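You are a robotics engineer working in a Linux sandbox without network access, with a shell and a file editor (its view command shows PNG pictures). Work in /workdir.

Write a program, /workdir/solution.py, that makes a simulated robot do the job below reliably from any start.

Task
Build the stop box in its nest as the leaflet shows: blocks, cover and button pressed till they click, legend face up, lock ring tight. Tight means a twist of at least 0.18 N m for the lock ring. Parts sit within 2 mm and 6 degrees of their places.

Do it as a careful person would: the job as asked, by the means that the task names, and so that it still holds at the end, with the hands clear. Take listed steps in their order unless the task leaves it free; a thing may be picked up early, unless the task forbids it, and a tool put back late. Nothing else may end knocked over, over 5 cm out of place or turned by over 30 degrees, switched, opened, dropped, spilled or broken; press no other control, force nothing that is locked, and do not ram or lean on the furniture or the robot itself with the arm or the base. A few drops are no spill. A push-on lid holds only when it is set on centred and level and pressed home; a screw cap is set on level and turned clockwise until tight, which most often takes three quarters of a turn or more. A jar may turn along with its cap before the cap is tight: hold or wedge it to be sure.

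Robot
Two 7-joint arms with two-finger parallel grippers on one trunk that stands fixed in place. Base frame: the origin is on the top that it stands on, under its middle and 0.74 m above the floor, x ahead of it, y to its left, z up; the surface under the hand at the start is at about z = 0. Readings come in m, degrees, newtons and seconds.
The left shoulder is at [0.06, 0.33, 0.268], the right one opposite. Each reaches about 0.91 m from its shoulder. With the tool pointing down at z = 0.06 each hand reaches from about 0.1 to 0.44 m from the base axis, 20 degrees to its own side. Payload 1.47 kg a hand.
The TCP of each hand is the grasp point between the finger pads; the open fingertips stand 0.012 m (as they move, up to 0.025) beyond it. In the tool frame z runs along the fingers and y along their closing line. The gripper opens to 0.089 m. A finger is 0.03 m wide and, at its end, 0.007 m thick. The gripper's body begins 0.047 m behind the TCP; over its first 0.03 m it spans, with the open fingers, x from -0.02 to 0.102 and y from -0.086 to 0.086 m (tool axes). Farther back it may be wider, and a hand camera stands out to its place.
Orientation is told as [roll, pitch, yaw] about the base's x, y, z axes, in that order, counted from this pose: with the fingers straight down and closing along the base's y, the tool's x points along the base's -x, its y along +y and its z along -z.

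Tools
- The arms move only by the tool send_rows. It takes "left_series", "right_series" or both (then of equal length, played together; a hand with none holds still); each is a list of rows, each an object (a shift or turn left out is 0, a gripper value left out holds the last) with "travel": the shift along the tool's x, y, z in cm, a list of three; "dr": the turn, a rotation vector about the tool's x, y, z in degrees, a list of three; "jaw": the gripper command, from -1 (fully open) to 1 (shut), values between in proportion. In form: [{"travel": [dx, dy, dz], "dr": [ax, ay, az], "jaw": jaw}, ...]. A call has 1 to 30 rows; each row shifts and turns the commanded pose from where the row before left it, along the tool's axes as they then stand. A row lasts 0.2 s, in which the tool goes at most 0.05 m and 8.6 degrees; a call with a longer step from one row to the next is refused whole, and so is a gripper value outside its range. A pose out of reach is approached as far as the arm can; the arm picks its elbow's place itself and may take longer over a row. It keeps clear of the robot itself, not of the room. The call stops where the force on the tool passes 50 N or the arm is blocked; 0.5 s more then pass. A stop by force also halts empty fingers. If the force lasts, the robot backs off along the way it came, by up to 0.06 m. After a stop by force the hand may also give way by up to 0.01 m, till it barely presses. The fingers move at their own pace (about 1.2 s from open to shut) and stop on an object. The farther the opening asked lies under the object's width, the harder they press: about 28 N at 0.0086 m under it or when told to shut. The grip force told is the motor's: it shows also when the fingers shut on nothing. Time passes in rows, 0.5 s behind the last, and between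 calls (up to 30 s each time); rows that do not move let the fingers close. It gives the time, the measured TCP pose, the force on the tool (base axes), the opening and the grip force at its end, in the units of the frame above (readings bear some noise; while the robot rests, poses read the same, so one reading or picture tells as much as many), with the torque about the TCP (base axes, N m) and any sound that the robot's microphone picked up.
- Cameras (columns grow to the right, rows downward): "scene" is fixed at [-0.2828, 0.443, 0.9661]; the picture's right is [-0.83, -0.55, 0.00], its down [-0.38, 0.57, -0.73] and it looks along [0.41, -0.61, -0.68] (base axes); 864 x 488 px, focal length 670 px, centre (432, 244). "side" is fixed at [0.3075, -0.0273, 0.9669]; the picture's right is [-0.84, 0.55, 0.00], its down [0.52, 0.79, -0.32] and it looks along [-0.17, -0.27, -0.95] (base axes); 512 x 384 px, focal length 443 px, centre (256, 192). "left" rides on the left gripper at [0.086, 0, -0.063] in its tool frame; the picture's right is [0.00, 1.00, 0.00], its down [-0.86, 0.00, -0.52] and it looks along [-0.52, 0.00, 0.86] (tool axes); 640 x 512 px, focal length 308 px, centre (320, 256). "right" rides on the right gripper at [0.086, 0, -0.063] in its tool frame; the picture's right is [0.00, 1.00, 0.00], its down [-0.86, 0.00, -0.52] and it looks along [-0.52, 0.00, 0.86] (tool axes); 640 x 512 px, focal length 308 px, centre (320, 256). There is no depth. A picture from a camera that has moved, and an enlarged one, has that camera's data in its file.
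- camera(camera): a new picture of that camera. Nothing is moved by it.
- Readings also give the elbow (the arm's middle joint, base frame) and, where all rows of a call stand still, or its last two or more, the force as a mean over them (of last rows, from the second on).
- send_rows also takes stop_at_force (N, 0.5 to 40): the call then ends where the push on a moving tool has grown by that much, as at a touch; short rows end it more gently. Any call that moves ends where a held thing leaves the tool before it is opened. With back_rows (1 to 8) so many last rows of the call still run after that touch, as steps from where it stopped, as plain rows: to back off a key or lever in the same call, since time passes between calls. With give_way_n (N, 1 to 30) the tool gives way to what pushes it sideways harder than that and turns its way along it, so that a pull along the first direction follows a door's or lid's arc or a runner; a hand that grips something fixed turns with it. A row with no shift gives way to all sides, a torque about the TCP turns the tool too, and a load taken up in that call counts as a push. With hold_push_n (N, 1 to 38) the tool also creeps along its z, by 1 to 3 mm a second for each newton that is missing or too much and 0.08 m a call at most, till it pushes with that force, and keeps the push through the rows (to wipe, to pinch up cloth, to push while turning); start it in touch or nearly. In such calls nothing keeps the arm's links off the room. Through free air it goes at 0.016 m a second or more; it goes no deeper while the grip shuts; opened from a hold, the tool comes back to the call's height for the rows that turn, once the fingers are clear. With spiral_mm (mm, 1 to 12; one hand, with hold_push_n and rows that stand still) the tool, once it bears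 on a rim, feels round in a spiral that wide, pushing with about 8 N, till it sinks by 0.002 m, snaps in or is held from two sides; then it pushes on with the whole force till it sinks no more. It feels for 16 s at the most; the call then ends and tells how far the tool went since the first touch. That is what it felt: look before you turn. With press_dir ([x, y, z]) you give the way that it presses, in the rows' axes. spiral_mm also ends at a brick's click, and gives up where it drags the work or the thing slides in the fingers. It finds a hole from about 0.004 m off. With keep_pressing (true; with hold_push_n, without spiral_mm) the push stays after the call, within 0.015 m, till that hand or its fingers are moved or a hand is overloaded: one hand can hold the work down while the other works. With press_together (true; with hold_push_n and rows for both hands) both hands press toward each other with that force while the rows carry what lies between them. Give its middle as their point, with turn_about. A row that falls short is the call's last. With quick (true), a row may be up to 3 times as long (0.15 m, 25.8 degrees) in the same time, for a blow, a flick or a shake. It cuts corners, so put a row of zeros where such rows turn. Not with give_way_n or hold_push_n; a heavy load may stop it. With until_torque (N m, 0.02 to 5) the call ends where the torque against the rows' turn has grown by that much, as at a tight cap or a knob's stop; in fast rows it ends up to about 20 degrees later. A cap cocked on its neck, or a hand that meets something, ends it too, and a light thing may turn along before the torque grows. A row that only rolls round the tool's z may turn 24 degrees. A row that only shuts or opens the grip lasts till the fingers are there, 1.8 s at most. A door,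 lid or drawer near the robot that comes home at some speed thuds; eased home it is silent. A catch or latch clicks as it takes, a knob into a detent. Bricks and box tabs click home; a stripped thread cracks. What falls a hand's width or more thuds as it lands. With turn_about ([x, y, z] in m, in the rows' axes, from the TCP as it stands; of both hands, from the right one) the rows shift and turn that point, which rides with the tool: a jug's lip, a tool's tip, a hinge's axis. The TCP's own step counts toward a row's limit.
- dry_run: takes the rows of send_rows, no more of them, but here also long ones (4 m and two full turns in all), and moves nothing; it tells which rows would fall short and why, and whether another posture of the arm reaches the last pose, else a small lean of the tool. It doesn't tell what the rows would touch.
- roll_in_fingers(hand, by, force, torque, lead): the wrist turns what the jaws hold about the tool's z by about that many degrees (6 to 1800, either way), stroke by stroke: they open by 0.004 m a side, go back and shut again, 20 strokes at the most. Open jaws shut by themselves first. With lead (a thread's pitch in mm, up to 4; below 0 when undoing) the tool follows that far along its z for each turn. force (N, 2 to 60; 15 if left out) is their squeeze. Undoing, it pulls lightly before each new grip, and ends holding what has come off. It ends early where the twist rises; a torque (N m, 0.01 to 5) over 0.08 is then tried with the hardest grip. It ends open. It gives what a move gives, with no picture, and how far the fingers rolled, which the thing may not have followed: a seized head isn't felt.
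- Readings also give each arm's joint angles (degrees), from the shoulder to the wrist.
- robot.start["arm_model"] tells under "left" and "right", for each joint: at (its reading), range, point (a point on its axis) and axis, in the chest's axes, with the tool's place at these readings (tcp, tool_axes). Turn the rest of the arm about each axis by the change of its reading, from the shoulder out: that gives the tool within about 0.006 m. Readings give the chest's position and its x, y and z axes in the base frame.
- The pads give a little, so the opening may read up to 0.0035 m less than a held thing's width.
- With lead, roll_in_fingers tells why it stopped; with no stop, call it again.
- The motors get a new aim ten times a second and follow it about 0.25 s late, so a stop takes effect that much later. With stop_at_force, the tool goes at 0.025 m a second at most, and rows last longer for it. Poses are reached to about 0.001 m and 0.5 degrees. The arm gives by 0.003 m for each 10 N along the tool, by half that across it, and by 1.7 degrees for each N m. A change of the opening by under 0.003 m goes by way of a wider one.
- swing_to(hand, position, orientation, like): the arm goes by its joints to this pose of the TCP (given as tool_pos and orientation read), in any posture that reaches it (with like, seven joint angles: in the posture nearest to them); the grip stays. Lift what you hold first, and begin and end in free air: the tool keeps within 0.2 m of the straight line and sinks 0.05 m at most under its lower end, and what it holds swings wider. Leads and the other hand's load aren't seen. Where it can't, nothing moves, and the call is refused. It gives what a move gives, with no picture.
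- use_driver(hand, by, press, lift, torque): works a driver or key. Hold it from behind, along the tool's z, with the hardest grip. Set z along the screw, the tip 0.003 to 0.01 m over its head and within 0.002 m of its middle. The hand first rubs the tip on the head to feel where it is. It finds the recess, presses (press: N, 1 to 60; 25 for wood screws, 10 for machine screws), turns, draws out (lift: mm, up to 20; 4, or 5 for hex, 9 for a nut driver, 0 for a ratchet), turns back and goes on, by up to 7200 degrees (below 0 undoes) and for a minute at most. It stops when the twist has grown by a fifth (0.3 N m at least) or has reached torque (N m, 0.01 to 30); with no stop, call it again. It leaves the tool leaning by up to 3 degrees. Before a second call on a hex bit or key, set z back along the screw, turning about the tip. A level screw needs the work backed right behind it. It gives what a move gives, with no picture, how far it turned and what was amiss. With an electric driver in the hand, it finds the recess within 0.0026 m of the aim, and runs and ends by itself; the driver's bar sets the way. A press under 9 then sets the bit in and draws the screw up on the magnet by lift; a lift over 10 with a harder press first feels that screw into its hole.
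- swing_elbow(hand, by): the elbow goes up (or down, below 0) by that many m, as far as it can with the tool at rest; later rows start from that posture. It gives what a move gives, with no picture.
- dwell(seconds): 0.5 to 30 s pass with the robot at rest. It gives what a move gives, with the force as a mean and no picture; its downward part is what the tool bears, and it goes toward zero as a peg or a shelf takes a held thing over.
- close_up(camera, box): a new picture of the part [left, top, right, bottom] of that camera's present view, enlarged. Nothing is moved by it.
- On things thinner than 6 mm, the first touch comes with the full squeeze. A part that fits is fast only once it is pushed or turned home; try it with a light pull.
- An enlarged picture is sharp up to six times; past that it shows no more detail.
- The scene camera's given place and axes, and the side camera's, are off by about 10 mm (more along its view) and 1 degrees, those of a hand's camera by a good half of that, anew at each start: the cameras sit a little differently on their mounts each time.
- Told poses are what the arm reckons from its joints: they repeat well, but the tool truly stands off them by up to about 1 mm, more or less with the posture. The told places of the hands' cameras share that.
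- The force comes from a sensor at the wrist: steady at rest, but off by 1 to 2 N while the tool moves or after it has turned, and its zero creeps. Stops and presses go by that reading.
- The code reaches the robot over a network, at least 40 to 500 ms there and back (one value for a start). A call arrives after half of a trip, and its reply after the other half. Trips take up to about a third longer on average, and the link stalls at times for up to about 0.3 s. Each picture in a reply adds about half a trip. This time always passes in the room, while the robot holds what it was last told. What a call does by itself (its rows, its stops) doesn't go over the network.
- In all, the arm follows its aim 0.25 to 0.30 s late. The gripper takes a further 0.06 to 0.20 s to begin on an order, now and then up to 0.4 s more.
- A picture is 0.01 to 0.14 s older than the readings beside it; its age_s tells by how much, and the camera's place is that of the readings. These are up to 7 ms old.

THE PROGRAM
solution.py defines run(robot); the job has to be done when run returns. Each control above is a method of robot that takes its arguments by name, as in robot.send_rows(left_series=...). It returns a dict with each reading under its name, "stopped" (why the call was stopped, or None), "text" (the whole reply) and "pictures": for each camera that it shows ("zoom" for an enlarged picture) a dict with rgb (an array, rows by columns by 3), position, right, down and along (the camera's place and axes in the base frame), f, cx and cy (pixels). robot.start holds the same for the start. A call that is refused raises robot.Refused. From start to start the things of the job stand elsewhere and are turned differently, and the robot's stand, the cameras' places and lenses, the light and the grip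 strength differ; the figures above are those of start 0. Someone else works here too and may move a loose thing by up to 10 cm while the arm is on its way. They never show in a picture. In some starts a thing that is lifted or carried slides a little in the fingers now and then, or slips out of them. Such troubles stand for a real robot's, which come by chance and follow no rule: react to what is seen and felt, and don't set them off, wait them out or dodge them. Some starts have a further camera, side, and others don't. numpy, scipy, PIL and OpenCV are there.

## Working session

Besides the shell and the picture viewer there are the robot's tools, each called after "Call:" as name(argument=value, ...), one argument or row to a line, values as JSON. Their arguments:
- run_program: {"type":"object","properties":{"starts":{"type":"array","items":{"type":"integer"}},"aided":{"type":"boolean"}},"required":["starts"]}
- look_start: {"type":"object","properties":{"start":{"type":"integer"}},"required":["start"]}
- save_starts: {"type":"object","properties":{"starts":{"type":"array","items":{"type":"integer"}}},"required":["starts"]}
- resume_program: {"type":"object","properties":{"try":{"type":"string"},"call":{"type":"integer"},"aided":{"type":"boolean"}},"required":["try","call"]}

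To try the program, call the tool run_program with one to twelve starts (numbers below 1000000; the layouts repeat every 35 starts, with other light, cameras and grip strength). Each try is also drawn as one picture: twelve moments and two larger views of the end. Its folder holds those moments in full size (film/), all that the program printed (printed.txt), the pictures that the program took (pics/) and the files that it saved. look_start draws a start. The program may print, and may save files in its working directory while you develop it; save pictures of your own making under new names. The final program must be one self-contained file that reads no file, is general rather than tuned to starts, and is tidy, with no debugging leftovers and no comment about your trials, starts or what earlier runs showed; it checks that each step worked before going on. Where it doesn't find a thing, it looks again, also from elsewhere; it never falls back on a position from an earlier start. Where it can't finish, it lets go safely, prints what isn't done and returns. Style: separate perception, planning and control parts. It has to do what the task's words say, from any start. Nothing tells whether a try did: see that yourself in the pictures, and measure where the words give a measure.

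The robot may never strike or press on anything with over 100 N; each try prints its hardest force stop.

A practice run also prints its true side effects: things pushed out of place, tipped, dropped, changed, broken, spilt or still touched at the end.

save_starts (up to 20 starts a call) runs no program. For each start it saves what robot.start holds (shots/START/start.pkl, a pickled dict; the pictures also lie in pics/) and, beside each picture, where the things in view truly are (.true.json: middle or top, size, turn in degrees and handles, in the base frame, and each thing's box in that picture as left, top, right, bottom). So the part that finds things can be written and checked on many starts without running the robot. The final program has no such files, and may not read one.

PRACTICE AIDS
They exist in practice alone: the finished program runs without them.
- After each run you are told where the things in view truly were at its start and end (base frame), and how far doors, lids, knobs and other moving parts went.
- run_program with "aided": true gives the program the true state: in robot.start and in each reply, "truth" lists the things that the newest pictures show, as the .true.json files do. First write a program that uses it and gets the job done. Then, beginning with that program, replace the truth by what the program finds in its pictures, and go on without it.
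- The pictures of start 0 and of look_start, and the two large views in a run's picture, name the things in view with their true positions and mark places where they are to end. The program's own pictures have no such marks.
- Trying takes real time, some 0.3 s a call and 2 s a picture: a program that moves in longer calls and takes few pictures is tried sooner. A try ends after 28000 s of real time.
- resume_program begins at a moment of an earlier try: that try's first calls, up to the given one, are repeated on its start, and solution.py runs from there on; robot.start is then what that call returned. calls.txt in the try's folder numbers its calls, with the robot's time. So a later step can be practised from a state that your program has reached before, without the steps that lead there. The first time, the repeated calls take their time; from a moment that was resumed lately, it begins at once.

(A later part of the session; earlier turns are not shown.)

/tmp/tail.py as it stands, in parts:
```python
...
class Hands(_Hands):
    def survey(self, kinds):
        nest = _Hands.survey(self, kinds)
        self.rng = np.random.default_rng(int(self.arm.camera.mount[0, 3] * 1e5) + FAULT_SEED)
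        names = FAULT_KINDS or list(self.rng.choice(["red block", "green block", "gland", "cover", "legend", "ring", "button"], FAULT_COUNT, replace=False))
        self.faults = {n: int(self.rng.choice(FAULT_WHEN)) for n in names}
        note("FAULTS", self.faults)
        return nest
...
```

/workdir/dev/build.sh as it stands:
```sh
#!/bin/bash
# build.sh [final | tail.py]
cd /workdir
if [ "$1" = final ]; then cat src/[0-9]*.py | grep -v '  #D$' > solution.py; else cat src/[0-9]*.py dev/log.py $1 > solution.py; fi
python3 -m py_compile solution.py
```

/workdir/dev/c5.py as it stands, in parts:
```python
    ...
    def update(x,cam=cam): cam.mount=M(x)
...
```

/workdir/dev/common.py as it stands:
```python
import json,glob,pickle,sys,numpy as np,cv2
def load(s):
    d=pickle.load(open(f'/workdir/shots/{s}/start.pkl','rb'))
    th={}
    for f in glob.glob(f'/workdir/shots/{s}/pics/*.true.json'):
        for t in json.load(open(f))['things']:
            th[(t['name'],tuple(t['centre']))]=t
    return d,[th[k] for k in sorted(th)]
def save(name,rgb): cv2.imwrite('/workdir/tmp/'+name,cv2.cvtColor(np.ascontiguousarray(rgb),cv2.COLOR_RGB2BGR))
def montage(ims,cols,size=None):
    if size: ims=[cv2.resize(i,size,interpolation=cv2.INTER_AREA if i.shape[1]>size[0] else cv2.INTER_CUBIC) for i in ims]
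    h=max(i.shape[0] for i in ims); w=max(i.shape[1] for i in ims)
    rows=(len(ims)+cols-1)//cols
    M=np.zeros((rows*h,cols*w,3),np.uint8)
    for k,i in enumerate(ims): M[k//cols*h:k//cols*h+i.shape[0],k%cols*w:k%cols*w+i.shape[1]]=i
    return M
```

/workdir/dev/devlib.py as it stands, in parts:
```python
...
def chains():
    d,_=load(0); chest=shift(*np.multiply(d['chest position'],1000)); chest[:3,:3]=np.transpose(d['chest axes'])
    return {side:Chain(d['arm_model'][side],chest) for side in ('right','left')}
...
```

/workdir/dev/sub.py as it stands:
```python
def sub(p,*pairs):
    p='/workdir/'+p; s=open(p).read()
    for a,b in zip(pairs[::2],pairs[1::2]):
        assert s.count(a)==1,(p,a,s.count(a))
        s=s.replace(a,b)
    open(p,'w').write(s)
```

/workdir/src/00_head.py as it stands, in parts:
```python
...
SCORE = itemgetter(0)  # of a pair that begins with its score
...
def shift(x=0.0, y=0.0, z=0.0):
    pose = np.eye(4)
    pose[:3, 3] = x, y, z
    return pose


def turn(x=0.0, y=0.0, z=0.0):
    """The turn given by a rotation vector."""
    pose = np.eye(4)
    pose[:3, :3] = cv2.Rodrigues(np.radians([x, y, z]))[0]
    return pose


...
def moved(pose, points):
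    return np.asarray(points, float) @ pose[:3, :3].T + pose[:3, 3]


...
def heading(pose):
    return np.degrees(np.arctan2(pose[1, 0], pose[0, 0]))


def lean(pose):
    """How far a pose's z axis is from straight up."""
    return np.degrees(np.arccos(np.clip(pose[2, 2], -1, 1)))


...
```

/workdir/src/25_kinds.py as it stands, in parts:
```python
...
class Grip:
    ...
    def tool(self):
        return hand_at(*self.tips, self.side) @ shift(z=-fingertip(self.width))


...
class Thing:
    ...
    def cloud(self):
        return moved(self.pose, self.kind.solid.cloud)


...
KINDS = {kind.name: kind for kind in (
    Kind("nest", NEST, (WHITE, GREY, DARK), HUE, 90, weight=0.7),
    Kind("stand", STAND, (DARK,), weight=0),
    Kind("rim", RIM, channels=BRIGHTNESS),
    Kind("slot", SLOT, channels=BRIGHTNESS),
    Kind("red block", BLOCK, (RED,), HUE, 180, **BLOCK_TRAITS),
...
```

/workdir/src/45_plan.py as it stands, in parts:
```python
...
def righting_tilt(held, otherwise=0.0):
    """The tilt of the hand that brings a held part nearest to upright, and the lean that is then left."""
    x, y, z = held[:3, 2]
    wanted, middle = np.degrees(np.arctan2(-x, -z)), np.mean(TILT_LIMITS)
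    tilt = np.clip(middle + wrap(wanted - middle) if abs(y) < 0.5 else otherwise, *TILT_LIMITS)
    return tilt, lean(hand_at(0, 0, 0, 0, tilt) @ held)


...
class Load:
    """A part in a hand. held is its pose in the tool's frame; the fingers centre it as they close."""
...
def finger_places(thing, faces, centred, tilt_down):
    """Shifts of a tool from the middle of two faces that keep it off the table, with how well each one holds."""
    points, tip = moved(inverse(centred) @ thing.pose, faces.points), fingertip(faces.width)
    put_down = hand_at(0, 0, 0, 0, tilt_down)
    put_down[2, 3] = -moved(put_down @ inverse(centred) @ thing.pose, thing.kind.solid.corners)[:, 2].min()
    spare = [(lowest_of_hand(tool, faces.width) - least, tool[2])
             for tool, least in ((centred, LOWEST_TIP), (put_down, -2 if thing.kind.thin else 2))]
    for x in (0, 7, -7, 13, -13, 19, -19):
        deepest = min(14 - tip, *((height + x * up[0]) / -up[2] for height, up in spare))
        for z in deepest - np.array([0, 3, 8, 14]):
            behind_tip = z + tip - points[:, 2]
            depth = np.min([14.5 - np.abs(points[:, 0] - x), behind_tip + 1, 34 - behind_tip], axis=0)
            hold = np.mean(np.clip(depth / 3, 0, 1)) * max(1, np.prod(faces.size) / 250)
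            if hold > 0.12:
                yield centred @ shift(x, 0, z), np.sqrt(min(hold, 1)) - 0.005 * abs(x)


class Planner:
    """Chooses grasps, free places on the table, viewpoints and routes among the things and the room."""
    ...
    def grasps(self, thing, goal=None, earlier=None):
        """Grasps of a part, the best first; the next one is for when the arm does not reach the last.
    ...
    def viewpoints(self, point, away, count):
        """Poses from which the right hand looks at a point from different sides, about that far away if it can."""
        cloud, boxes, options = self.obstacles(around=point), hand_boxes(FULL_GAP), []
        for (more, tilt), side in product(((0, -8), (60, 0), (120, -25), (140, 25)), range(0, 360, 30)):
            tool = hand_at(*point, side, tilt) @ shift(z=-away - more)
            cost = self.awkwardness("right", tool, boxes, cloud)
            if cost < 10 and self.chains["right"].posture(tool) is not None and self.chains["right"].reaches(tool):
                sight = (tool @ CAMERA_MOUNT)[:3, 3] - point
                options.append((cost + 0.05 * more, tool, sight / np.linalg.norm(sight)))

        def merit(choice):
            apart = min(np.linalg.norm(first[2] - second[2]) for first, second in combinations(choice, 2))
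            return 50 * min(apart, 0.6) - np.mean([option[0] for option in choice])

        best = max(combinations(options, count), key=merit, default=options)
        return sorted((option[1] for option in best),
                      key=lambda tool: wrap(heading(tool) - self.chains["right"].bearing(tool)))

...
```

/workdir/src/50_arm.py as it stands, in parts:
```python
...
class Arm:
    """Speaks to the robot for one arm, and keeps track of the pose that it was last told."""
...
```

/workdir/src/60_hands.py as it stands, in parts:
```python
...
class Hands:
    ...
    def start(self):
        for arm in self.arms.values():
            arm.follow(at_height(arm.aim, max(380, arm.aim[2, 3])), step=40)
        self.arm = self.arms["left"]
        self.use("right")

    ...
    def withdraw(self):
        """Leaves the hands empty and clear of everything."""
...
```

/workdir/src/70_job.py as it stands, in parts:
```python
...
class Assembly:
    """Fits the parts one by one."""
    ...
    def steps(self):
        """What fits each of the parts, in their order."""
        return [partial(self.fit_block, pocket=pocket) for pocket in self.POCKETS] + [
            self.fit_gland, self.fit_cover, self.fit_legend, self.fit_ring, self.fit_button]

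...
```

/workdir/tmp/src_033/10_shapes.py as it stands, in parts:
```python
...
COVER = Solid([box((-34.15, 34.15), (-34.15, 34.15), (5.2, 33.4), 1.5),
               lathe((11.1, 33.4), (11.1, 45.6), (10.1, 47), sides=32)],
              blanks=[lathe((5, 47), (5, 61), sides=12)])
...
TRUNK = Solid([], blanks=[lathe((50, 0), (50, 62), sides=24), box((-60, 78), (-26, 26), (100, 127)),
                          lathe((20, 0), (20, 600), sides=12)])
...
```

```bash
cd /workdir/dev; cat > z3.py <<'EOF'
from devlib import *
def note(*a): pass
import devlib; devlib.note=note
P=Planner(chains()); P.room.cloud=TRUNK.cloud
nest=shift(333,-365)@turn(z=-90); P.fixed=[Thing(KINDS['nest'],nest)]
def show(th,n=6):
    for g in islice(P.grasps(th),n):
        L=Load(th,g,g.tool,g.width)
        print(g.side,g.tool[:3,3],'head %.0f tilt %.0f'%(heading(g.tool),180-lean(g.tool)),g.width,g.opening,'cost %.0f merit %.0f'%(g.cost,g.merit),'lean part %.0f'%lean(g.part),'down %.0f left %.0f'%righting_tilt(L.held))
for ang in (136,-136):
    pose=shift(195,-528,0)@turn(y=ang); pose[2,3]=-moved(pose,COVER.corners)[:,2].min()
    print(ang,pose[2,3]); show(Thing(KINDS['cover'],pose))
nest=shift(233,-365)@turn(z=-90); P.fixed=[Thing(KINDS['nest'],nest),Thing(KINDS['red block'],nest@shift(-16.2,0,10))]
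for sg in (1,-1):
    print('block'); show(Thing(KINDS['green block'],shift(233+7*sg,-364.5,14.5)@turn(y=-19*sg)@turn(z=-90)))
EOF
PYTHONPATH=.:$PYTHONPATH python3 z3.py
```

```text
136 47.35301967295271
right [ 218.11 -528.     48.3 ] head -0 tilt 31 68 84 cost 27 merit -27 lean part 136 down -72 left 33
right [ 216.9  -528.     32.69] head -0 tilt 31 68 84 cost 28 merit -27 lean part 136 down -72 left 33
right [ 229.25 -528.     41.6 ] head -0 tilt 31 68 84 cost 28 merit -28 lean part 136 down -72 left 33
right [ 227.18 -528.     26.51] head -0 tilt 31 68 84 cost 29 merit -28 lean part 136 down -72 left 33
right [ 211.56 -528.     62.65] head -0 tilt 31 68 84 cost 33 merit -33 lean part 136 down -72 left 33
right [ 212.33 -528.     34.79] head 180 tilt 62 68 84 cost 48 merit -44 lean part 136 down 32 left 42
-136 47.35301967295271
right [ 171.89 -528.     48.3 ] head 180 tilt 31 68 84 cost 28 merit -27 lean part 136 down -72 left 33
right [ 173.1  -528.     32.69] head 180 tilt 31 68 84 cost 28 merit -27 lean part 136 down -72 left 33
right [ 180.98 -528.     46.76] head 180 tilt 31 68 84 cost 28 merit -27 lean part 136 down -72 left 33
right [ 155.61 -528.     38.51] head 180 tilt 31 68 84 cost 32 merit -31 lean part 136 down -72 left 33
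right [ 178.44 -528.     62.65] head 180 tilt 31 68 84 cost 34 merit -33 lean part 136 down -72 left 33
right [ 168.6  -528.     47.54] head -0 tilt 62 68 84 cost 46 merit -45 lean part 136 down 32 left 42
block
left [ 225.88 -371.5    55.5 ] head -90 tilt 19 34 42 cost 56 merit -31 lean part 19 down 0 left 0
right [ 232.84 -369.28   63.03] head -90 tilt 30 34 54 cost 59 merit -32 lean part 0 down -30 left 0
right [ 232.84 -368.76   63.11] head 90 tilt 31 34 54 cost 59 merit -32 lean part 0 down 31 left 0
left [ 225.88 -377.5    55.5 ] head -90 tilt 19 34 42 cost 61 merit -36 lean part 19 down 0 left 0
right [ 232.84 -360.24   63.11] head -90 tilt 31 34 54 cost 63 merit -32 lean part 0 down 31 left 0
right [ 232.84 -359.72   63.03] head 90 tilt 30 34 54 cost 63 merit -32 lean part 0 down -30 left 0
block
right [ 240.12 -371.5    55.5 ] head -90 tilt 19 34 42 cost 37 merit -11 lean part 19 down 0 left 0
right [ 240.12 -371.5    55.5 ] head 90 tilt 19 34 42 cost 37 merit -11 lean part 19 down 0 left 0
right [ 240.95 -371.01   57.92] head -85 tilt 24 34 42 cost 44 merit -18 lean part 19 down -15 left 0
right [ 240.95 -371.01   57.92] head 95 tilt 24 34 42 cost 44 merit -18 lean part 19 down 15 left 0
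right [ 241.21 -364.08   58.68] head -79 tilt 35 34 42 cost 47 merit -22 lean part 19 down -30 left 0
right [ 241.21 -363.61   58.67] head 101 tilt 36 34 42 cost 49 merit -22 lean part 19 down 31 left 0
```

```bash
cd /workdir/dev; sed -i 's/np.array(\[0, 3, 8, 14\])/np.array([0, 3, 8, 14, 20])/' ../src/45_plan.py; PYTHONPATH=.:$PYTHONPATH python3 z3.py | tail -14; grep -n "^SLIPPED" -A8 ../runs/047_start180/log.txt | cut -c1-150 | head -12; awk '$2>139 && $2<146' ../runs/047_start180/calls.txt;  grep -n "^SLIPPED cover" -B2 ../runs/047_start187/log.txt | cut -c1-100;  grep -n "^PUT ASIDE" -A2 ../runs/047_start187/log.txt | cut -c1-100 | sed -n '/lean 49/,+2p' | head -3
```

```text
block
right [ 232.84 -366.28   68.23] head -90 tilt 30 34 54 cost 49 merit -33 lean part 0 down -30 left 0
right [ 232.84 -365.67   68.25] head 90 tilt 31 34 54 cost 50 merit -33 lean part 0 down 31 left 0
right [ 232.84 -365.34   63.47] head -90 tilt 15 34 54 cost 55 merit -24 lean part 0 down 15 left 0
right [ 232.84 -365.34   63.47] head 90 tilt 15 34 54 cost 55 merit -24 lean part 0 down -15 left 0
left [ 225.88 -371.5    55.5 ] head -90 tilt 19 34 42 cost 56 merit -31 lean part 19 down 0 left 0
right [ 232.84 -381.5    63.86] head 90 tilt 62 34 54 cost 60 merit -43 lean part 0 down -62 left 0
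block
right [ 240.12 -371.5    55.5 ] head -90 tilt 19 34 42 cost 37 merit -11 lean part 19 down 0 left 0
right [ 240.12 -371.5    55.5 ] head 90 tilt 19 34 42 cost 37 merit -11 lean part 19 down 0 left 0
right [ 240.95 -371.01   57.92] head -85 tilt 24 34 42 cost 44 merit -18 lean part 19 down -15 left 0
right [ 240.95 -371.01   57.92] head 95 tilt 24 34 42 cost 44 merit -18 lean part 19 down 15 left 0
right [ 241.55 -379.19   59.66] head -95 tilt 24 34 42 cost 46 merit -20 lean part 19 down 15 left 0
right [ 241.55 -379.19   59.66] head 85 tilt 24 34 42 cost 46 merit -20 lean part 19 down -15 left 0
100:SLIPPED green block
101-MISHAP the green block slipped out of the fingers
102-LEAD green block [ 233.01 -364.13   32.  ]
103-    143.3 r send_ 1 [ 233.1 -370.7  170.3  -89.7] F [ 0.1 -0.1  0.3] tz 0.01 gap 88.8 0.2 J [-68  -7 172  83]
104-    145.2 r swing 0 [ 239.1 -353.8  150.5 -119.9] F [ 0.  -0.4  0.2] tz 0.01 gap 88.8 0.2 J [-59  -8 172 130]
105-    146.8 r send_ 2 [ 239.  -353.   121.  -119.8] F [0.5 0.1 0.1] tz -0.01 gap 88.8 0.1 J [-57  -8 176 130]
106-view 15
107-    149.1 r send_ 2 [ 239.2 -353.1  149.4 -119.8] F [ 0.  -0.1  0. ] tz 0.0 gap 88.8 0.1 J [-60  -7 172 129]
108-    152.8 r swing 0 [ 233.4 -363.9  181.8    0.1] F [ 0.1 -0.2  0.3] tz 0.0 gap 88.8 0.0 J [-68  -5 170  -6]
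102 140.8 s send_rows
103 141.3 s dry_run
104 143.3 s send_rows
105 145.2 s swing_to
106 145.6 s dry_run
570-    410.1 r send_ 1 [ 227.4 -470.   153.4    8.7] F [ 0.1  0.2 -0.3] tz 0.01 gap 0.0 22.0 J [-44
571-    411.9 r send_ 1 [ 227.4 -469.9  153.3    8.8] F [ 0.2  0.  -0.3] tz 0.0 gap 72.5 0.1 J [-44 
572:SLIPPED cover
654:PUT ASIDE [ 249.42 -527.64   22.19  179.85] lean 49 False
655-    494.8 r send_ 4 [ 243.1 -528.2  101.  -179.5] F [-0.2  0.   0.2] tz 0.02 gap 76.4 0.0 J [ 29
656-LEAD cover [ 224.53 -527.7    15.  ]
```

```bash
cd /workdir/dev; cat > t_resume.py <<'EOF'


def run(robot):
    try: _resumed(robot)
    except Exception: note(traceback.format_exc()); raise

def _resumed(robot):
    hands = Hands(robot); hands.start()
    order = ["red block", "green block", "red block", "gland", "cover", "legend", "ring", "button"]
    seats = [shift(-16.2, 0, 10), shift(0, 0, 10), shift(16.2, 0, 10), shift(32.5, 0, 14.5), shift(z=29), shift(z=62), shift(z=65)]
    nest = hands.survey([KINDS[n] for n in order[DONE + 1:]])
    a = Assembly(hands, nest)
    for n, p in list(zip(order, seats))[:DONE]:
        t = Thing(KINDS[n], nest @ p); hands.planner.fixed.append(t)
        if "block" in n: a.landmarks.append(t)
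        if n == "cover": a.landmarks = [t]
    hands.astray.append(Thing(KINDS[order[DONE]], shift(*LOST, 0)))
    for n, fit in list(zip(order, a.steps()))[DONE:DONE + STEPS]:
        note("STEP", n); fit(KINDS[n])
    hands.withdraw()
_look = Arm.look
def look(self, around=None, radius=0.0):
    if self.side not in self.robot.start["pictures"]:
        self.robot.start["pictures"].update(self.robot.camera(camera=self.side)["pictures"])
    return _look(self, around, radius)
Arm.look = look
EOF
cat > rs.sh <<'EOF'
#!/bin/bash
# rs.sh DONE x y STEPS
cd /workdir/dev; (echo "DONE=$1; LOST=($2,$3); STEPS=$4"; cat t_resume.py) > /tmp/tail.py; ./build.sh /tmp/tail.py
EOF
chmod +x rs.sh; ./rs.sh 1 233 -365 1; awk '$2>409 && $2<414' ../runs/047_start187/calls.txt
```

```text
374 409.3 s send_rows
375 410.1 s send_rows
376 411.9 s send_rows
377 412.2 s dry_run
378 413.7 s send_rows
```

Call:
resume_program(
  try="047_start180",
  call=102,
  aided=true,
)

```text
start 180: the program ran to its end; ended at 357 s after 138 calls; force stops 0; side effects: none; picture: runs/048_start180/film.png
truly, at the start (base frame, m): cable gland middle [0.149, -0.158, 0.01], turned 84.0 degrees; legend plate middle [0.258, -0.06, 0.018], turned -90.0 degrees; stop box cover middle [0.287, -0.208, 0.031], turned 162.0 degrees; lock ring middle [0.362, -0.427, 0.005], turned -18.0 degrees; mushroom button middle [0.194, -0.246, 0.014], turned 24.0 degrees; red contact block middle [0.261, -0.485, 0.022], turned 172.0 degrees; green contact block middle [0.23, 0.016, 0.022], turned -24.0 degrees; red contact block middle [0.324, -0.117, 0.022], turned 179.0 degrees; leaflet middle [0.529, -0.33, 0.133], turned -91.0 degrees; stop box base middle [0.233, -0.365, 0.021], turned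 -90.0 degrees; worn brake disc middle [0.183, 0.09, 0.008], turned -80.0 degrees; leaflet middle [0.522, 0.295, 0.133], turned -90.0 degrees; joint cover middle [0.223, 0.225, 0.083], turned -90.0 degrees
truly, at the end (base frame, m): cable gland middle [0.149, -0.158, 0.01], turned 84.0 degrees; legend plate middle [0.258, -0.06, 0.018], turned -90.0 degrees; stop box cover middle [0.287, -0.208, 0.031], turned 162.0 degrees; lock ring middle [0.362, -0.427, 0.005], turned -18.0 degrees; mushroom button middle [0.194, -0.246, 0.014], turned 24.0 degrees; red contact block middle [0.261, -0.485, 0.022], turned 172.0 degrees; green contact block middle [0.233, -0.365, 0.032], turned 90.0 degrees; red contact block middle [0.233, -0.349, 0.032], turned 90.0 degrees; stop box base middle [0.233, -0.365, 0.021], turned -90.0 degrees; leaflet middle [0.529, -0.33, 0.133], turned -91.0 degrees; joint cover middle [0.223, 0.225, 0.083], turned -90.0 degrees; leaflet middle [0.522, 0.295, 0.133], turned -90.0 degrees
```

```bash
cd /workdir/dev; grep "^GRASP\|^PUT\|^locate\|^MISHAP\|^insert" ../runs/048_start180/log.txt | cut -c1-200; ./rs.sh 4 227 -470 1
```

```text
locate green block 1.71 flat 1.00 [ 233.86 -364.52   35.17] lean 19.3 180.0
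GRASP green block right [ 241.13 -364.57   14.4   -89.49] lean 19 tool [ 225.13 -373.74   60.44  -78.16] tilt 36 34 42 False cost 47
PUT ASIDE [ 336.58 -527.94   -0.17   79.75] lean 0 False
locate green block 1.80 flat 1.78 [ 336.63 -526.95   21.35] lean 0.0 0.0
GRASP green block right [ 336.64 -526.95   -0.   -100.51] lean 0 tool [ 337.92 -520.07   54.36   79.49] tilt 0 34 49 True cost -15
insert [0 0] short by 1.3
```

Call:
resume_program(
  try="047_start187",
  call=376,
  aided=true,
)

```text
start 187: the program crashed; ended at 596 s after 176 calls; force stops 0; side effects: none; picture: runs/049_start187/film.png
truly, at the start (base frame, m): cable gland middle [0.36, -0.203, 0.01], turned -150.0 degrees; legend plate middle [0.358, -0.06, 0.018], turned -90.0 degrees; stop box cover middle [0.234, -0.465, 0.031], turned 171.0 degrees; lock ring middle [0.128, -0.477, 0.005], turned -71.0 degrees; mushroom button middle [0.422, -0.552, 0.014], turned -167.0 degrees; red contact block middle [0.217, -0.388, 0.022], turned -161.0 degrees; green contact block middle [0.457, -0.335, 0.022], turned 81.0 degrees; red contact block middle [0.24, -0.186, 0.022], turned -2.0 degrees; worn brake disc middle [0.283, 0.09, 0.008], turned -80.0 degrees; joint cover middle [0.323, 0.225, 0.083], turned -90.0 degrees; leaflet middle [0.631, -0.334, 0.133], turned -91.0 degrees; stop box base middle [0.333, -0.365, 0.021], turned -90.0 degrees
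truly, at the end (base frame, m): cable gland middle [0.334, -0.41, 0.025], turned -90.0 degrees; legend plate middle [0.358, -0.06, 0.018], turned -90.0 degrees; stop box cover middle [0.028, -0.485, 0.025], turned 34.0 degrees; lock ring middle [0.128, -0.477, 0.005], turned -71.0 degrees; mushroom button middle [0.422, -0.552, 0.014], turned -167.0 degrees; red contact block middle [0.333, -0.349, 0.032], turned -90.0 degrees; green contact block middle [0.333, -0.365, 0.032], turned 91.0 degrees; red contact block middle [0.333, -0.381, 0.032], turned -90.0 degrees; leaflet middle [0.631, -0.334, 0.133], turned -91.0 degrees; stop box base middle [0.333, -0.365, 0.021], turned -90.0 degrees; worn brake disc middle [0.283, 0.09, 0.008], turned -80.0 degrees; joint cover middle [0.323, 0.225, 0.083], turned -90.0 degrees
Trying again: the fingers did not get hold of the cover.
Traceback (most recent call last):
  File "solution.py", line 2361, in run
    try: _resumed(robot)
         ~~~~~~~~^^^^^^^
  File "solution.py", line 2376, in _resumed
    note("STEP", n); fit(KINDS[n])
                     ~~~^^^^^^^^^^
  File "solution.py", line 2203, in fit_cover
    cover = self.place(Seat(kind, shift(z=29), side=self.outward, clear=45, short_by=3.5, opening=84,
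  File "solution.py", line 2053, in place
    if self.try_placing(seat, seated):
       ~~~~~~~~~~~~~~~~^^^^^^^^^^^^^^
  File "solution.py", line 2067, in try_placing
    thing = hands.find(seated)
  File "solution.py", line 1819, in find
    self.planner.loose.insert(0, self.search(lost, seated))
                                 ~~~~~~~~~~~^^^^^^^^^^^^^^
  File "solution.py", line 1849, in search
    raise Unfinished(f"the {kind.name} was not found")
<run_path>.Unfinished: the cover was not found
```

```bash
cd /workdir; grep -v "^view\|^   option\|^   marks\|^thing" runs/049_start187/log.txt | sed -n '/^STEP cover/,$p' | cut -c1-200 | head -120
```

```text
STEP cover
LEAD cover [ 227. -470.   15.]
    453.5 r send_ 4 [ 333.6 -364.6  150.4  -89.7] F [ 0.6  0.  -0.1] tz 0.0 gap 88.3 0.0 J [-34   2 161  82]
    455.1 r swing 0 [ 237.6 -463.9  149.7 -150.4] F [ 0.7 -0.5 -0.3] tz -0.01 gap 88.3 0.0 J [-45   0 167 124]
    456.2 r send_ 2 [ 238.  -463.5  103.7 -150.3] F [ 0.5 -0.5 -0.1] tz -0.02 gap 88.3 0.0 J [-39   0 171 125]
    457.4 r send_ 2 [ 237.5 -463.6  150.1 -150.2] F [ 0.6 -0.4 -0.2] tz -0.02 gap 88.3 0.0 J [-46   0 167 123]
    460.8 r swing 0 [ 227.1 -469.9  164.4  -30. ] F [ 0.1  0.  -0.2] tz 0.0 gap 88.3 0.0 J [-53  -4 168  -7]
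    464.3 r swing 0 [ 227.9 -482.7  149.6   89.9] F [ 0.3 -0.2 -0.3] tz 0.01 gap 88.3 0.0 J [ -41   -3  164 -138]
    465.5 r send_ 2 [ 227.1 -482.7  103.7   89.9] F [ 0.3  0.1 -0.1] tz 0.02 gap 88.3 0.2 J [ -35   -4  169 -139]
locate cover 0.01 flat 0.01 [ 226.83 -469.97   33.01] lean 0.7 180.0
    468.7 r send_ 2 [ 227.7 -482.2  149.2   89.8] F [ 0.2  0.1 -0.2] tz 0.0 gap 88.3 0.1 J [ -42   -3  164 -138]
    473.5 r swing 0 [ 227.5 -442.2  213.   -89.9] F [ 0.4 -0.2 -0.1] tz 0.0 gap 88.3 0.1 J [-65  -1 166  67]
    476.5 r send_ 8 [ 227.3 -441.7  400.1  -89.9] F [ 0.4 -0.2 -0.1] tz -0.01 gap 88.3 0.0 J [-54   0 130  63]
    478.9 r swing 0 [ 371.2 -470.   400.2    0.3] F [0.1 0.4 0. ] tz 0.02 gap 88.3 0.1 J [ -4  -1  92 -20]
    480.4 r send_ 4 [ 371.3 -469.9  322.4    0.1] F [0.2 0.2 0. ] tz 0.03 gap 88.3 0.1 J [ -7  -2 108 -18]
    482.4 r send_ 4 [ 371.  -469.8  399.5    0.2] F [ 0.1  0.2 -0.4] tz 0.02 gap 88.3 0.0 J [ -5  -2  93 -20]
    484.4 r swing 0 [ 200.2 -520.4  399.5  -60.2] F [ 0.4  0.1 -0.1] tz -0.01 gap 88.3 0.0 J [-61   0 138  10]
    485.2 r send_ 1 [ 200.1 -520.5  380.   -60. ] F [ 0.2 -0.1  0. ] tz 0.0 gap 88.3 0.0 J [-63   0 142  10]
    487.7 r swing 0 [ 299.6 -400.6  380.7  -10.1] F [ 0.2  0.2 -0.1] tz -0.01 gap 88.3 0.0 J [-54   0 136  -8]
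    490.2 r swing 0 [ 340.  -519.2  379.6  -19.8] F [ 0.1  0.1 -0.1] tz 0.01 gap 88.3 0.0 J [-26   1 117 -15]
    492.6 r swing 0 [ 379.6 -479.6  380.1  -25.2] F [ 0.  -0.1  0. ] tz 0.0 gap 88.3 0.0 J [-39   0 132   0]
    494.7 r swing 0 [ 359.2 -229.8  380.2   -0.2] F [0.1 0.2 0. ] tz 0.02 gap 88.3 0.0 J [-30   0 120  19]
    496.4 r swing 0 [ 249.6 -149.9  380.9   45.1] F [ 0.3 -0.3 -0.1] tz 0.03 gap 88.3 0.0 J [-58   0 140  -3]
    498.4 r swing 0 [400.  -49.7 379.8  34.9] F [ 0.1 -0.3 -0.4] tz 0.01 gap 88.3 0.1 J [-22   0 120   6]
    500.2 r swing 0 [339.4  60.5 380.6  19.9] F [-0.5  0.2  0.1] tz 0.02 gap 88.3 0.1 J [ 1  4 90 34]
    502.2 r swing 0 [199.4 119.9 380.3  70.2] F [ 0.3 -0.2 -0.3] tz 0.03 gap 88.3 0.1 J [-16   3 115   3]
LEAD cover [  26.68 -483.86   31.  ]
    506.4 r swing 0 [ 114.8 -484.   221.5  179.9] F [ 0.6 -0.9 -0.1] tz -0.04 gap 88.3 0.0 J [-52   1 158 138]
    510.9 r swing 0 [ 123.4 -483.9  239.9    0.2] F [ 0.   0.3 -0.2] tz 0.03 gap 88.3 0.0 J [-51   0 155 -41]
locate cover 1.69 flat 0.95 [  32.79 -491.93   22.48] lean 135.7 180.0
truth cover err [ 1.79 -1.93 -2.52] yaw 0.9 tilt 137 lean 135.7 [-0.02, 0.071]
GRASP cover right [  22.84 -471.06   46.17 -155.12] lean 136 tool [  40.46 -499.79   33.59  -44.96] tilt 15 68 88 False cost 155
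    523.6 r swing 0 [  53.  -513.   150.4  -44.9] F [ 0.   0.6 -0.3] tz 0.02 gap 88.3 0.1 J [-47   0 166 -34]
    524.9 r send_ 3 [  52.6 -512.8   89.3  -44.9] F [-0.1  0.3 -0.1] tz 0.01 gap 88.3 0.0 J [-38   0 173 -31]
    532.1 r dwell 0 [  52.6 -512.8   89.3  -44.9] F [ 0.1  0.4 -0.2] tz 0.01 gap 88.3 0.0 J [-38   0 173 -31]
    532.9 r send_ 1 [  52.6 -512.8   89.2  -44.9] F [ 0.   0.3 -0.2] tz 0.01 gap 88.3 0.1 J [-38   0 173 -31]
    535.9 r send_ 12 [  40.2 -499.6   34.3  -44.8] F [ 0.  -0.2  0. ] tz 0.01 gap 88.3 0.1 J [-27  -2 178 -29]
    537.3 r send_ 1 [  41.1 -500.9   35.9  -44.9] F [ 1.3 -1.5  4.3] tz -0.09 gap 73.6 28.0 J [-27  -2 178 -30]
    539.0 r send_ 1 [  41.1 -500.5   36.1  -45. ] F [-0.1  0.  -0.1] tz 0.0 gap 88.3 0.1 J [-27  -2 178 -30]
    540.4 r send_ 4 [  52.4 -512.8   88.9  -45. ] F [ 0.   0.2 -0.1] tz 0.01 gap 88.3 0.0 J [-38  -2 173 -31]
MISHAP the fingers did not get hold of the cover
LEAD cover [  32.79 -491.93   15.  ]
    541.7 r send_ 3 [  52.8 -513.2  150.1  -45. ] F [ 0.3 -0.3 -0.1] tz 0.0 gap 88.3 0.0 J [-47  -2 166 -32]
    543.3 r swing 0 [ 130.1 -492.2  224.    -0.1] F [-0.1  0.2 -0.1] tz 0.0 gap 88.3 0.1 J [-48  -1 156 -40]
    547.9 r swing 0 [ 150.  -424.3  305.5 -149.9] F [ 0.8 -0.9  0.1] tz -0.06 gap 88.3 0.1 J [-60   0 147 136]
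    552.3 r swing 0 [ 176.6 -492.5  323.6    0.1] F [-0.1  0.1  0. ] tz 0.0 gap 88.3 0.0 J [-39   0 135 -36]
    554.3 r swing 0 [ 199.1 -519.7  380.5  -60. ] F [ 0.  -0.4  0.3] tz 0.0 gap 88.3 0.1 J [-63   0 142   8]
    556.0 r swing 0 [ 299.6 -400.3  380.8  -10. ] F [-0.2 -0.9 -0.1] tz 0.02 gap 88.3 0.1 J [-54   0 136  -8]
    558.5 r swing 0 [ 340.4 -518.7  380.   -20.1] F [ 0.  -0.4 -0.1] tz 0.0 gap 88.3 0.1 J [-26   1 117 -14]
    560.9 r swing 0 [ 380.2 -480.6  380.3  -25. ] F [ 0.  -0.4  0.2] tz 0.01 gap 88.3 0.1 J [-39   0 132   0]
    563.4 r swing 0 [ 250.  -149.8  380.5   45.1] F [ 0.2 -0.5  0.2] tz 0.01 gap 88.3 0.1 J [-58   1 141  -3]
    565.1 r swing 0 [ 360.  -230.7  380.    -0.2] F [-0.1 -0.3  0.1] tz 0.01 gap 88.3 0.1 J [-30   0 120  19]
    566.9 r swing 0 [399.4 -49.8 379.7  35.1] F [ 0.3 -0.2  0.2] tz 0.05 gap 88.3 0.0 J [-22  -1 120   6]
    568.8 r swing 0 [340.4  59.8 380.6  20.1] F [-0.2 -0.5  0. ] tz 0.02 gap 88.3 0.0 J [ 1  4 91 34]
    570.7 r swing 0 [200.1 119.8 379.5  70.1] F [ 0.1 -0.6  0.1] tz 0.02 gap 88.3 0.0 J [-16   3 115   3]
LEAD cover [  12.67 -468.57    3.  ]
    574.2 r swing 0 [ 109.3 -468.6  210.9   -0.2] F [ 0.  -0.1 -0.1] tz -0.01 gap 88.3 0.0 J [-57  -1 162 -39]
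LEAD cover [ 557.05 -450.18   39.  ]
    578.1 r swing 0 [ 472.8 -498.9  247.8 -149.9] F [ 0.3 -0.5 -0.3] tz 0.03 gap 88.3 0.2 J [-14   1 133 102]
LEAD cover [ 555.7  -326.44   43.  ]
    579.7 r swing 0 [ 389.7 -414.   251.8 -149.9] F [ 0.2 -0.6  0. ] tz 0.03 gap 88.3 0.0 J [-39   1 152 111]
    580.8 r swing 0 [ 472.2 -375.1  251.1 -149.8] F [ 0.3 -0.5 -0.2] tz 0.04 gap 88.3 0.0 J [-24   0 143 122]
    583.3 r swing 0 [ 390.2 -414.3  251.5 -149.9] F [ 0.3 -0.7 -0.1] tz 0.04 gap 88.3 0.2 J [-39   0 152 111]
    588.6 r swing 0 [ 381.8 -275.6  251.6  149.9] F [ 0.4 -1.   0.1] tz 0.05 gap 88.3 0.0 J [ -44   -1  155 -117]
    589.8 r swing 0 [ 472.1 -277.8  251.5  149.8] F [ 0.5 -0.7  0.4] tz 0.03 gap 88.3 0.0 J [ -24   -1  143 -121]
locate cover 1.17 flat 0.81 [ 534.94 -451.58   62.39] lean 94.8 90.0
LEAD cover [ 559.48 -203.22   27.  ]
    592.2 r swing 0 [ 381.3 -275.   251.4  150.1] F [ 0.4 -0.9  0. ] tz 0.04 gap 88.3 0.0 J [ -44    0  156 -117]
    594.8 r swing 0 [ 511.2 -119.7  235.2  120. ] F [ 0.3 -0.7  0.2] tz 0.0 gap 88.3 0.0 J [  6   3 111 -73]
    596.3 r swing 0 [ 475.5 -155.4  235.3  150.2] F [ 0.5 -0.9  0. ] tz 0.04 gap 88.3 0.1 J [ -12    1  133 -101]
locate cover 0.83 flat 0.45 [ 535.6  -331.32   56.16] lean 128.5 180.0
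Traceback (most recent call last):
  File "solution.py", line 2361, in run
    try: _resumed(robot)
         ~~~~~~~~^^^^^^^
  File "solution.py", line 2376, in _resumed
    note("STEP", n); fit(KINDS[n])
                     ~~~^^^^^^^^^^
  File "solution.py", line 2203, in fit_cover
    cover = self.place(Seat(kind, shift(z=29), side=self.outward, clear=45, short_by=3.5, opening=84,
  File "solution.py", line 2053, in place
    if self.try_placing(seat, seated):
       ~~~~~~~~~~~~~~~~^^^^^^^^^^^^^^
  File "solution.py", line 2067, in try_placing
    thing = hands.find(seated)
  File "solution.py", line 1819, in find
    self.planner.loose.insert(0, self.search(lost, seated))
                                 ~~~~~~~~~~~^^^^^^^^^^^^^^
  File "solution.py", line 1849, in search
    raise Unfinished(f"the {kind.name} was not found")
<run_path>.Unfinished: the cover was not found
```

```bash
cd /workdir/dev; cat > e51.py <<'EOF'
from sub import sub
sub('src/45_plan.py', '''        for (more, tilt), side in product(((0, -8), (60, 0), (120, -25), (140, 25)), range(0, 360, 30)):
''', '''        stands = (0, -8), (60, 0), (120, -25), (140, 25), (220, -40), (220, 40)  # how much farther, and the tilt
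        for (more, tilt), side in product(stands, range(0, 360, 30)):
''', '''        best = max(combinations(options, count), key=merit, default=options)
''', '''        best = max(combinations(sorted(options, key=SCORE)[:40], count), key=merit, default=options)
''')
sub('dev/t_resume.py', '''    hands.astray.append(''', '''    room = hands.planner.room
    room.cloud = room.cloud[(np.linalg.norm(room.cloud[:, :2] - BUMP, axis=1) > 75) | (room.cloud[:, 2] > 130)]
    near = (np.linalg.norm(room.cells - BUMP, axis=2) < 75) & (room.heights < 130); room.heights[near] = 0
    hands.astray.append(''')
sub('dev/rs.sh', 'STEPS=$4', 'STEPS=$4; BUMP=(${5:-$2},${6:-$3})')
EOF
PYTHONPATH=.:$PYTHONPATH python3 e51.py; ./rs.sh 4 227 -470 1 30 -490
```

```text
(no output)
```

Call:
resume_program(
  try="047_start187",
  call=376,
  aided=true,
)

```text
start 187: the program ran to its end; ended at 819 s after 341 calls; force stops 0; side effects: none; picture: runs/050_start187/film.png
truly, at the start (base frame, m): cable gland middle [0.36, -0.203, 0.01], turned -150.0 degrees; legend plate middle [0.358, -0.06, 0.018], turned -90.0 degrees; stop box cover middle [0.234, -0.465, 0.031], turned 171.0 degrees; lock ring middle [0.128, -0.477, 0.005], turned -71.0 degrees; mushroom button middle [0.422, -0.552, 0.014], turned -167.0 degrees; red contact block middle [0.217, -0.388, 0.022], turned -161.0 degrees; green contact block middle [0.457, -0.335, 0.022], turned 81.0 degrees; red contact block middle [0.24, -0.186, 0.022], turned -2.0 degrees; worn brake disc middle [0.283, 0.09, 0.008], turned -80.0 degrees; joint cover middle [0.323, 0.225, 0.083], turned -90.0 degrees; leaflet middle [0.631, -0.334, 0.133], turned -91.0 degrees; stop box base middle [0.333, -0.365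, 0.021], turned -90.0 degrees
truly, at the end (base frame, m): cable gland middle [0.333, -0.409, 0.025], turned -90.0 degrees; legend plate middle [0.358, -0.06, 0.018], turned -90.0 degrees; stop box cover middle [0.333, -0.365, 0.06], turned 0.0 degrees; lock ring middle [0.128, -0.477, 0.005], turned -71.0 degrees; mushroom button middle [0.422, -0.552, 0.014], turned -167.0 degrees; red contact block middle [0.333, -0.349, 0.032], turned -90.0 degrees; green contact block middle [0.333, -0.365, 0.032], turned 91.0 degrees; red contact block middle [0.333, -0.381, 0.032], turned -90.0 degrees; stop box base middle [0.333, -0.365, 0.021], turned -90.0 degrees; leaflet middle [0.631, -0.334, 0.133], turned -91.0 degrees; joint cover middle [0.323, 0.225, 0.083], turned -90.0 degrees
Trying again: the fingers did not get hold of the cover.
Trying again: the fingers did not get hold of the cover.
Trying again: the fingers did not get hold of the cover.
Trying again: the fingers did not get hold of the cover.
Trying again: the fingers did not get hold of the cover.
```

```bash
cd /workdir; grep -v "^view\|^   option\|^   marks\|^thing" runs/050_start187/log.txt | sed -n '/^STEP cover/,$p' | awk '/^GRASP/{print; n=0; p=1; next} /^MISHAP|^PUT/{for(i=(n>4?n-4:0);i<n;i++)print b[i]; print; p=0; next} /^locate|^truth|^insert/{print} p{b[n++]=$0}' | cut -c1-190 | head -80
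```

```text
locate cover 0.01 flat 0.01 [ 226.84 -469.54   33.22] lean 0.9 180.0
locate cover 1.65 flat 0.85 [  32.78 -491.39   22.1 ] lean 136.7 180.0
truth cover err [ 1.78 -1.39 -2.9 ] yaw 1.5 tilt 137 lean 136.7 [-0.02, 0.071]
GRASP cover right [  22.44 -471.2    46.21 -154.49] lean 137 tool [  43.37 -502.82   49.79  -44.09] tilt 15 68 88 False cost 133
    534.4 r send_ 13 [  43.6 -503.5   50.1  -44.2] F [0.3 0.  0. ] tz 0.02 gap 88.3 0.1 J [-30  -2 177 -32]
    535.8 r send_ 1 [  43.4 -504.1   51.2  -44.2] F [ 1.3 -1.   2.5] tz 0.0 gap 74.1 28.0 J [-31  -2 176 -32]
    537.0 r send_ 1 [  43.2 -503.1   50.1  -44.2] F [ 0.2 -0.2 -0.1] tz 0.0 gap 88.3 0.1 J [-31  -2 177 -32]
    538.6 r send_ 4 [  55.7 -517.2  105.5  -44.1] F [ 0.2 -0.1 -0.1] tz 0.01 gap 88.3 0.1 J [-39   0 170 -33]
MISHAP the fingers did not get hold of the cover
locate cover 1.56 flat 0.84 [  31.29 -487.54   22.35] lean 136.8 180.0
truth cover err [ 1.29 -1.54 -2.65] yaw 0.9 tilt 137 lean 136.8 [-0.02, 0.071]
GRASP cover right [  19.07 -468.44   46.47 -149.07] lean 137 tool [  39.76 -494.82   33.63  -38.65] tilt 15 68 88 False cost 157
    579.8 r send_ 13 [  39.5 -495.1   33.7  -38.5] F [0.1 0.  0.1] tz -0.01 gap 88.3 0.0 J [-29  -8 179 -32]
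    581.2 r send_ 1 [  39.9 -496.1   35.6  -38.5] F [ 0.8 -0.3  4.8] tz -0.02 gap 71.5 27.7 J [-29  -8 179 -32]
    583.0 r send_ 1 [  39.9 -495.9   35.6  -38.5] F [0.4 0.1 0. ] tz 0.02 gap 88.3 0.1 J [-29  -8 179 -32]
    584.5 r send_ 4 [  53.3 -507.9   88.8  -38.5] F [ 0.  -0.1 -0.1] tz -0.01 gap 88.3 0.0 J [-40  -6 174 -33]
MISHAP the fingers did not get hold of the cover
locate cover 1.58 flat 0.77 [  27.14 -482.88   22.8 ] lean 135.2 180.0
truth cover err [ 2.14 -1.88 -2.2 ] yaw 0.1 tilt 137 lean 135.2 [-0.02, 0.071]
GRASP cover right [  11.94 -465.16   46.27  130.1 ] lean 135 tool [  24.39 -481.42   42.28  -29.48] tilt 31 68 88 False cost 78
    615.4 r send_ 15 [  24.7 -481.9   42.9  -29.5] F [0.  0.1 0.2] tz 0.02 gap 88.3 0.2 J [-22  -6 175 -23]
    616.8 r send_ 1 [  25.3 -482.4   44.3  -29.4] F [ 1.5 -0.1  4.7] tz -0.07 gap 80.0 28.0 J [-22  -6 174 -23]
    618.2 r send_ 1 [  24.6 -482.4   44.2  -29.4] F [0.  0.  0.2] tz 0.0 gap 88.3 0.0 J [-22  -7 174 -23]
    619.9 r send_ 5 [  55.5 -500.2   97.9  -29.5] F [ 0.  -0.1 -0.1] tz -0.01 gap 88.3 0.1 J [-29  -4 167 -25]
MISHAP the fingers did not get hold of the cover
locate cover 1.52 flat 0.77 [  26.7  -482.84   22.97] lean 135.3 180.0
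truth cover err [ 1.7  -1.84 -2.03] yaw 0.9 tilt 137 lean 135.3 [-0.02, 0.071]
GRASP cover right [  10.38 -466.24   46.5   133.88] lean 135 tool [  34.86 -486.8    25.83  -25.63] tilt 31 68 88 False cost 79
    648.0 r send_ 15 [  35.2 -487.6   26.   -25.6] F [ 0.   0.  -0.2] tz 0.02 gap 88.3 0.0 J [-15  -7 174 -20]
    649.4 r send_ 1 [  35.8 -487.5   27.4  -25.6] F [1.6 0.5 4.1] tz -0.06 gap 75.2 27.0 J [-16  -7 174 -20]
    651.0 r send_ 1 [  35.9 -487.4   27.4  -25.5] F [0.  0.1 0. ] tz 0.02 gap 88.1 0.1 J [-16  -7 174 -21]
    652.6 r send_ 5 [  67.4 -502.9   80.8  -25.7] F [-0.1  0.2 -0.3] tz 0.02 gap 88.1 0.1 J [-24  -4 168 -24]
MISHAP the fingers did not get hold of the cover
locate cover 1.53 flat 0.73 [  22.65 -480.19   22.56] lean 135.2 180.0
truth cover err [ 1.65 -1.19 -2.44] yaw 0.9 tilt 137 lean 135.2 [-0.02, 0.071]
GRASP cover right [   3.53 -466.85   46.06 -125.09] lean 135 tool [  25.6  -481.08   52.34  -14.98] tilt 31 68 88 False cost 80
    679.3 r send_ 15 [  25.4 -481.4   52.2  -15.1] F [-0.3  0.   0.2] tz 0.0 gap 88.1 0.1 J [-32 -10 179 -29]
    681.5 r send_ 1 [  25.6 -481.5   52.8  -15.1] F [ 0.2 -0.8  3. ] tz -0.02 gap 78.4 28.1 J [-32 -10 179 -29]
    682.7 r send_ 1 [  25.3 -480.4   51.6  -15.1] F [-0.1  0.   0.1] tz -0.01 gap 88.1 0.0 J [-32 -10 179 -29]
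    684.3 r send_ 5 [  60.1 -489.9  107.3  -15. ] F [-0.2  0.  -0.1] tz -0.01 gap 88.1 0.1 J [-38  -5 172 -30]
MISHAP the fingers did not get hold of the cover
locate cover 1.35 flat 0.68 [  23.35 -477.86   23.58] lean 136.2 180.0
truth cover err [ 3.35  0.14 -1.42] yaw 2.5 tilt 137 lean 136.2 [-0.02, 0.071]
GRASP cover right [   3.87 -465.81   47.48 -122.52] lean 136 tool [  38.26 -481.36   38.07  168.85] tilt 62 68 88 False cost 84
GRASP cover right [   3.87 -465.81   47.48 -122.52] lean 136 tool [  20.79 -476.74   57.12  -32.08] tilt 31 68 76 False cost 86
    745.3 r send_ 13 [ 288.1 -195.9   75.6  -60.2] F [ 0.4 -1.5  0.3] tz 0.07 gap 68.8 26.7 J [ 20   0 142 167]
    747.6 r send_ 8 [ 288.  -196.    39.   -60.1] F [ 0.   0.  -0.5] tz 0.0 gap 68.8 27.2 J [ 27  -1 140 170]
    749.0 r send_ 9 [ 288.  -196.1   34.9  -60. ] F [-0.2  0.2  0.2] tz -0.01 gap 68.8 27.2 J [ 28  -1 140 170] stopped in row 4 (right hand): the force on the tool changed by as much as was
    750.0 r send_ 1 [ 288.  -196.2   34.9  -60. ] F [ 0.   0.1 -0.1] tz -0.02 gap 76.8 0.1 J [ 28  -1 140 170]
PUT ASIDE [ 294.89 -208.24   17.23 -150.29] lean 33 False
locate cover 1.83 flat 1.82 [ 291.94 -203.09   33.59] lean 0.2 0.0
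truth cover err [-0.09  1.    2.11] yaw 0.0 tilt 0 lean 0.0 [0.0, 0.061]
GRASP cover right [ 291.91 -203.      0.01 -149.96] lean 0 tool [ 291.91 -203.     31.9    30.04] tilt 0 68 83 True cost -16
truth cover err [0.04 0.94 2.11] yaw -0.0 tilt 0 lean 0.0 [0.0, 0.061]
truth cover err [0.07 0.59 2.93] yaw 0.2 tilt 0 lean 0.7 [0.074, 0.135]
insert [0 0] short by 1.5
truth cover err [-0.42  0.4   1.1 ] yaw 0.1 tilt 0 lean 0.0 [0.03, 0.091]
```

```bash
cd /workdir/dev; (echo 'FAULT_SEED=11; FAULT_KINDS=["ring","gland","red block"]; FAULT_COUNT=4; FAULT_WHEN=(2,3,3,4,5,5,6,6)'; cat t_fault.py) > /tmp/tail.py; ./build.sh /tmp/tail.py; echo ok
```

```text
ok
```

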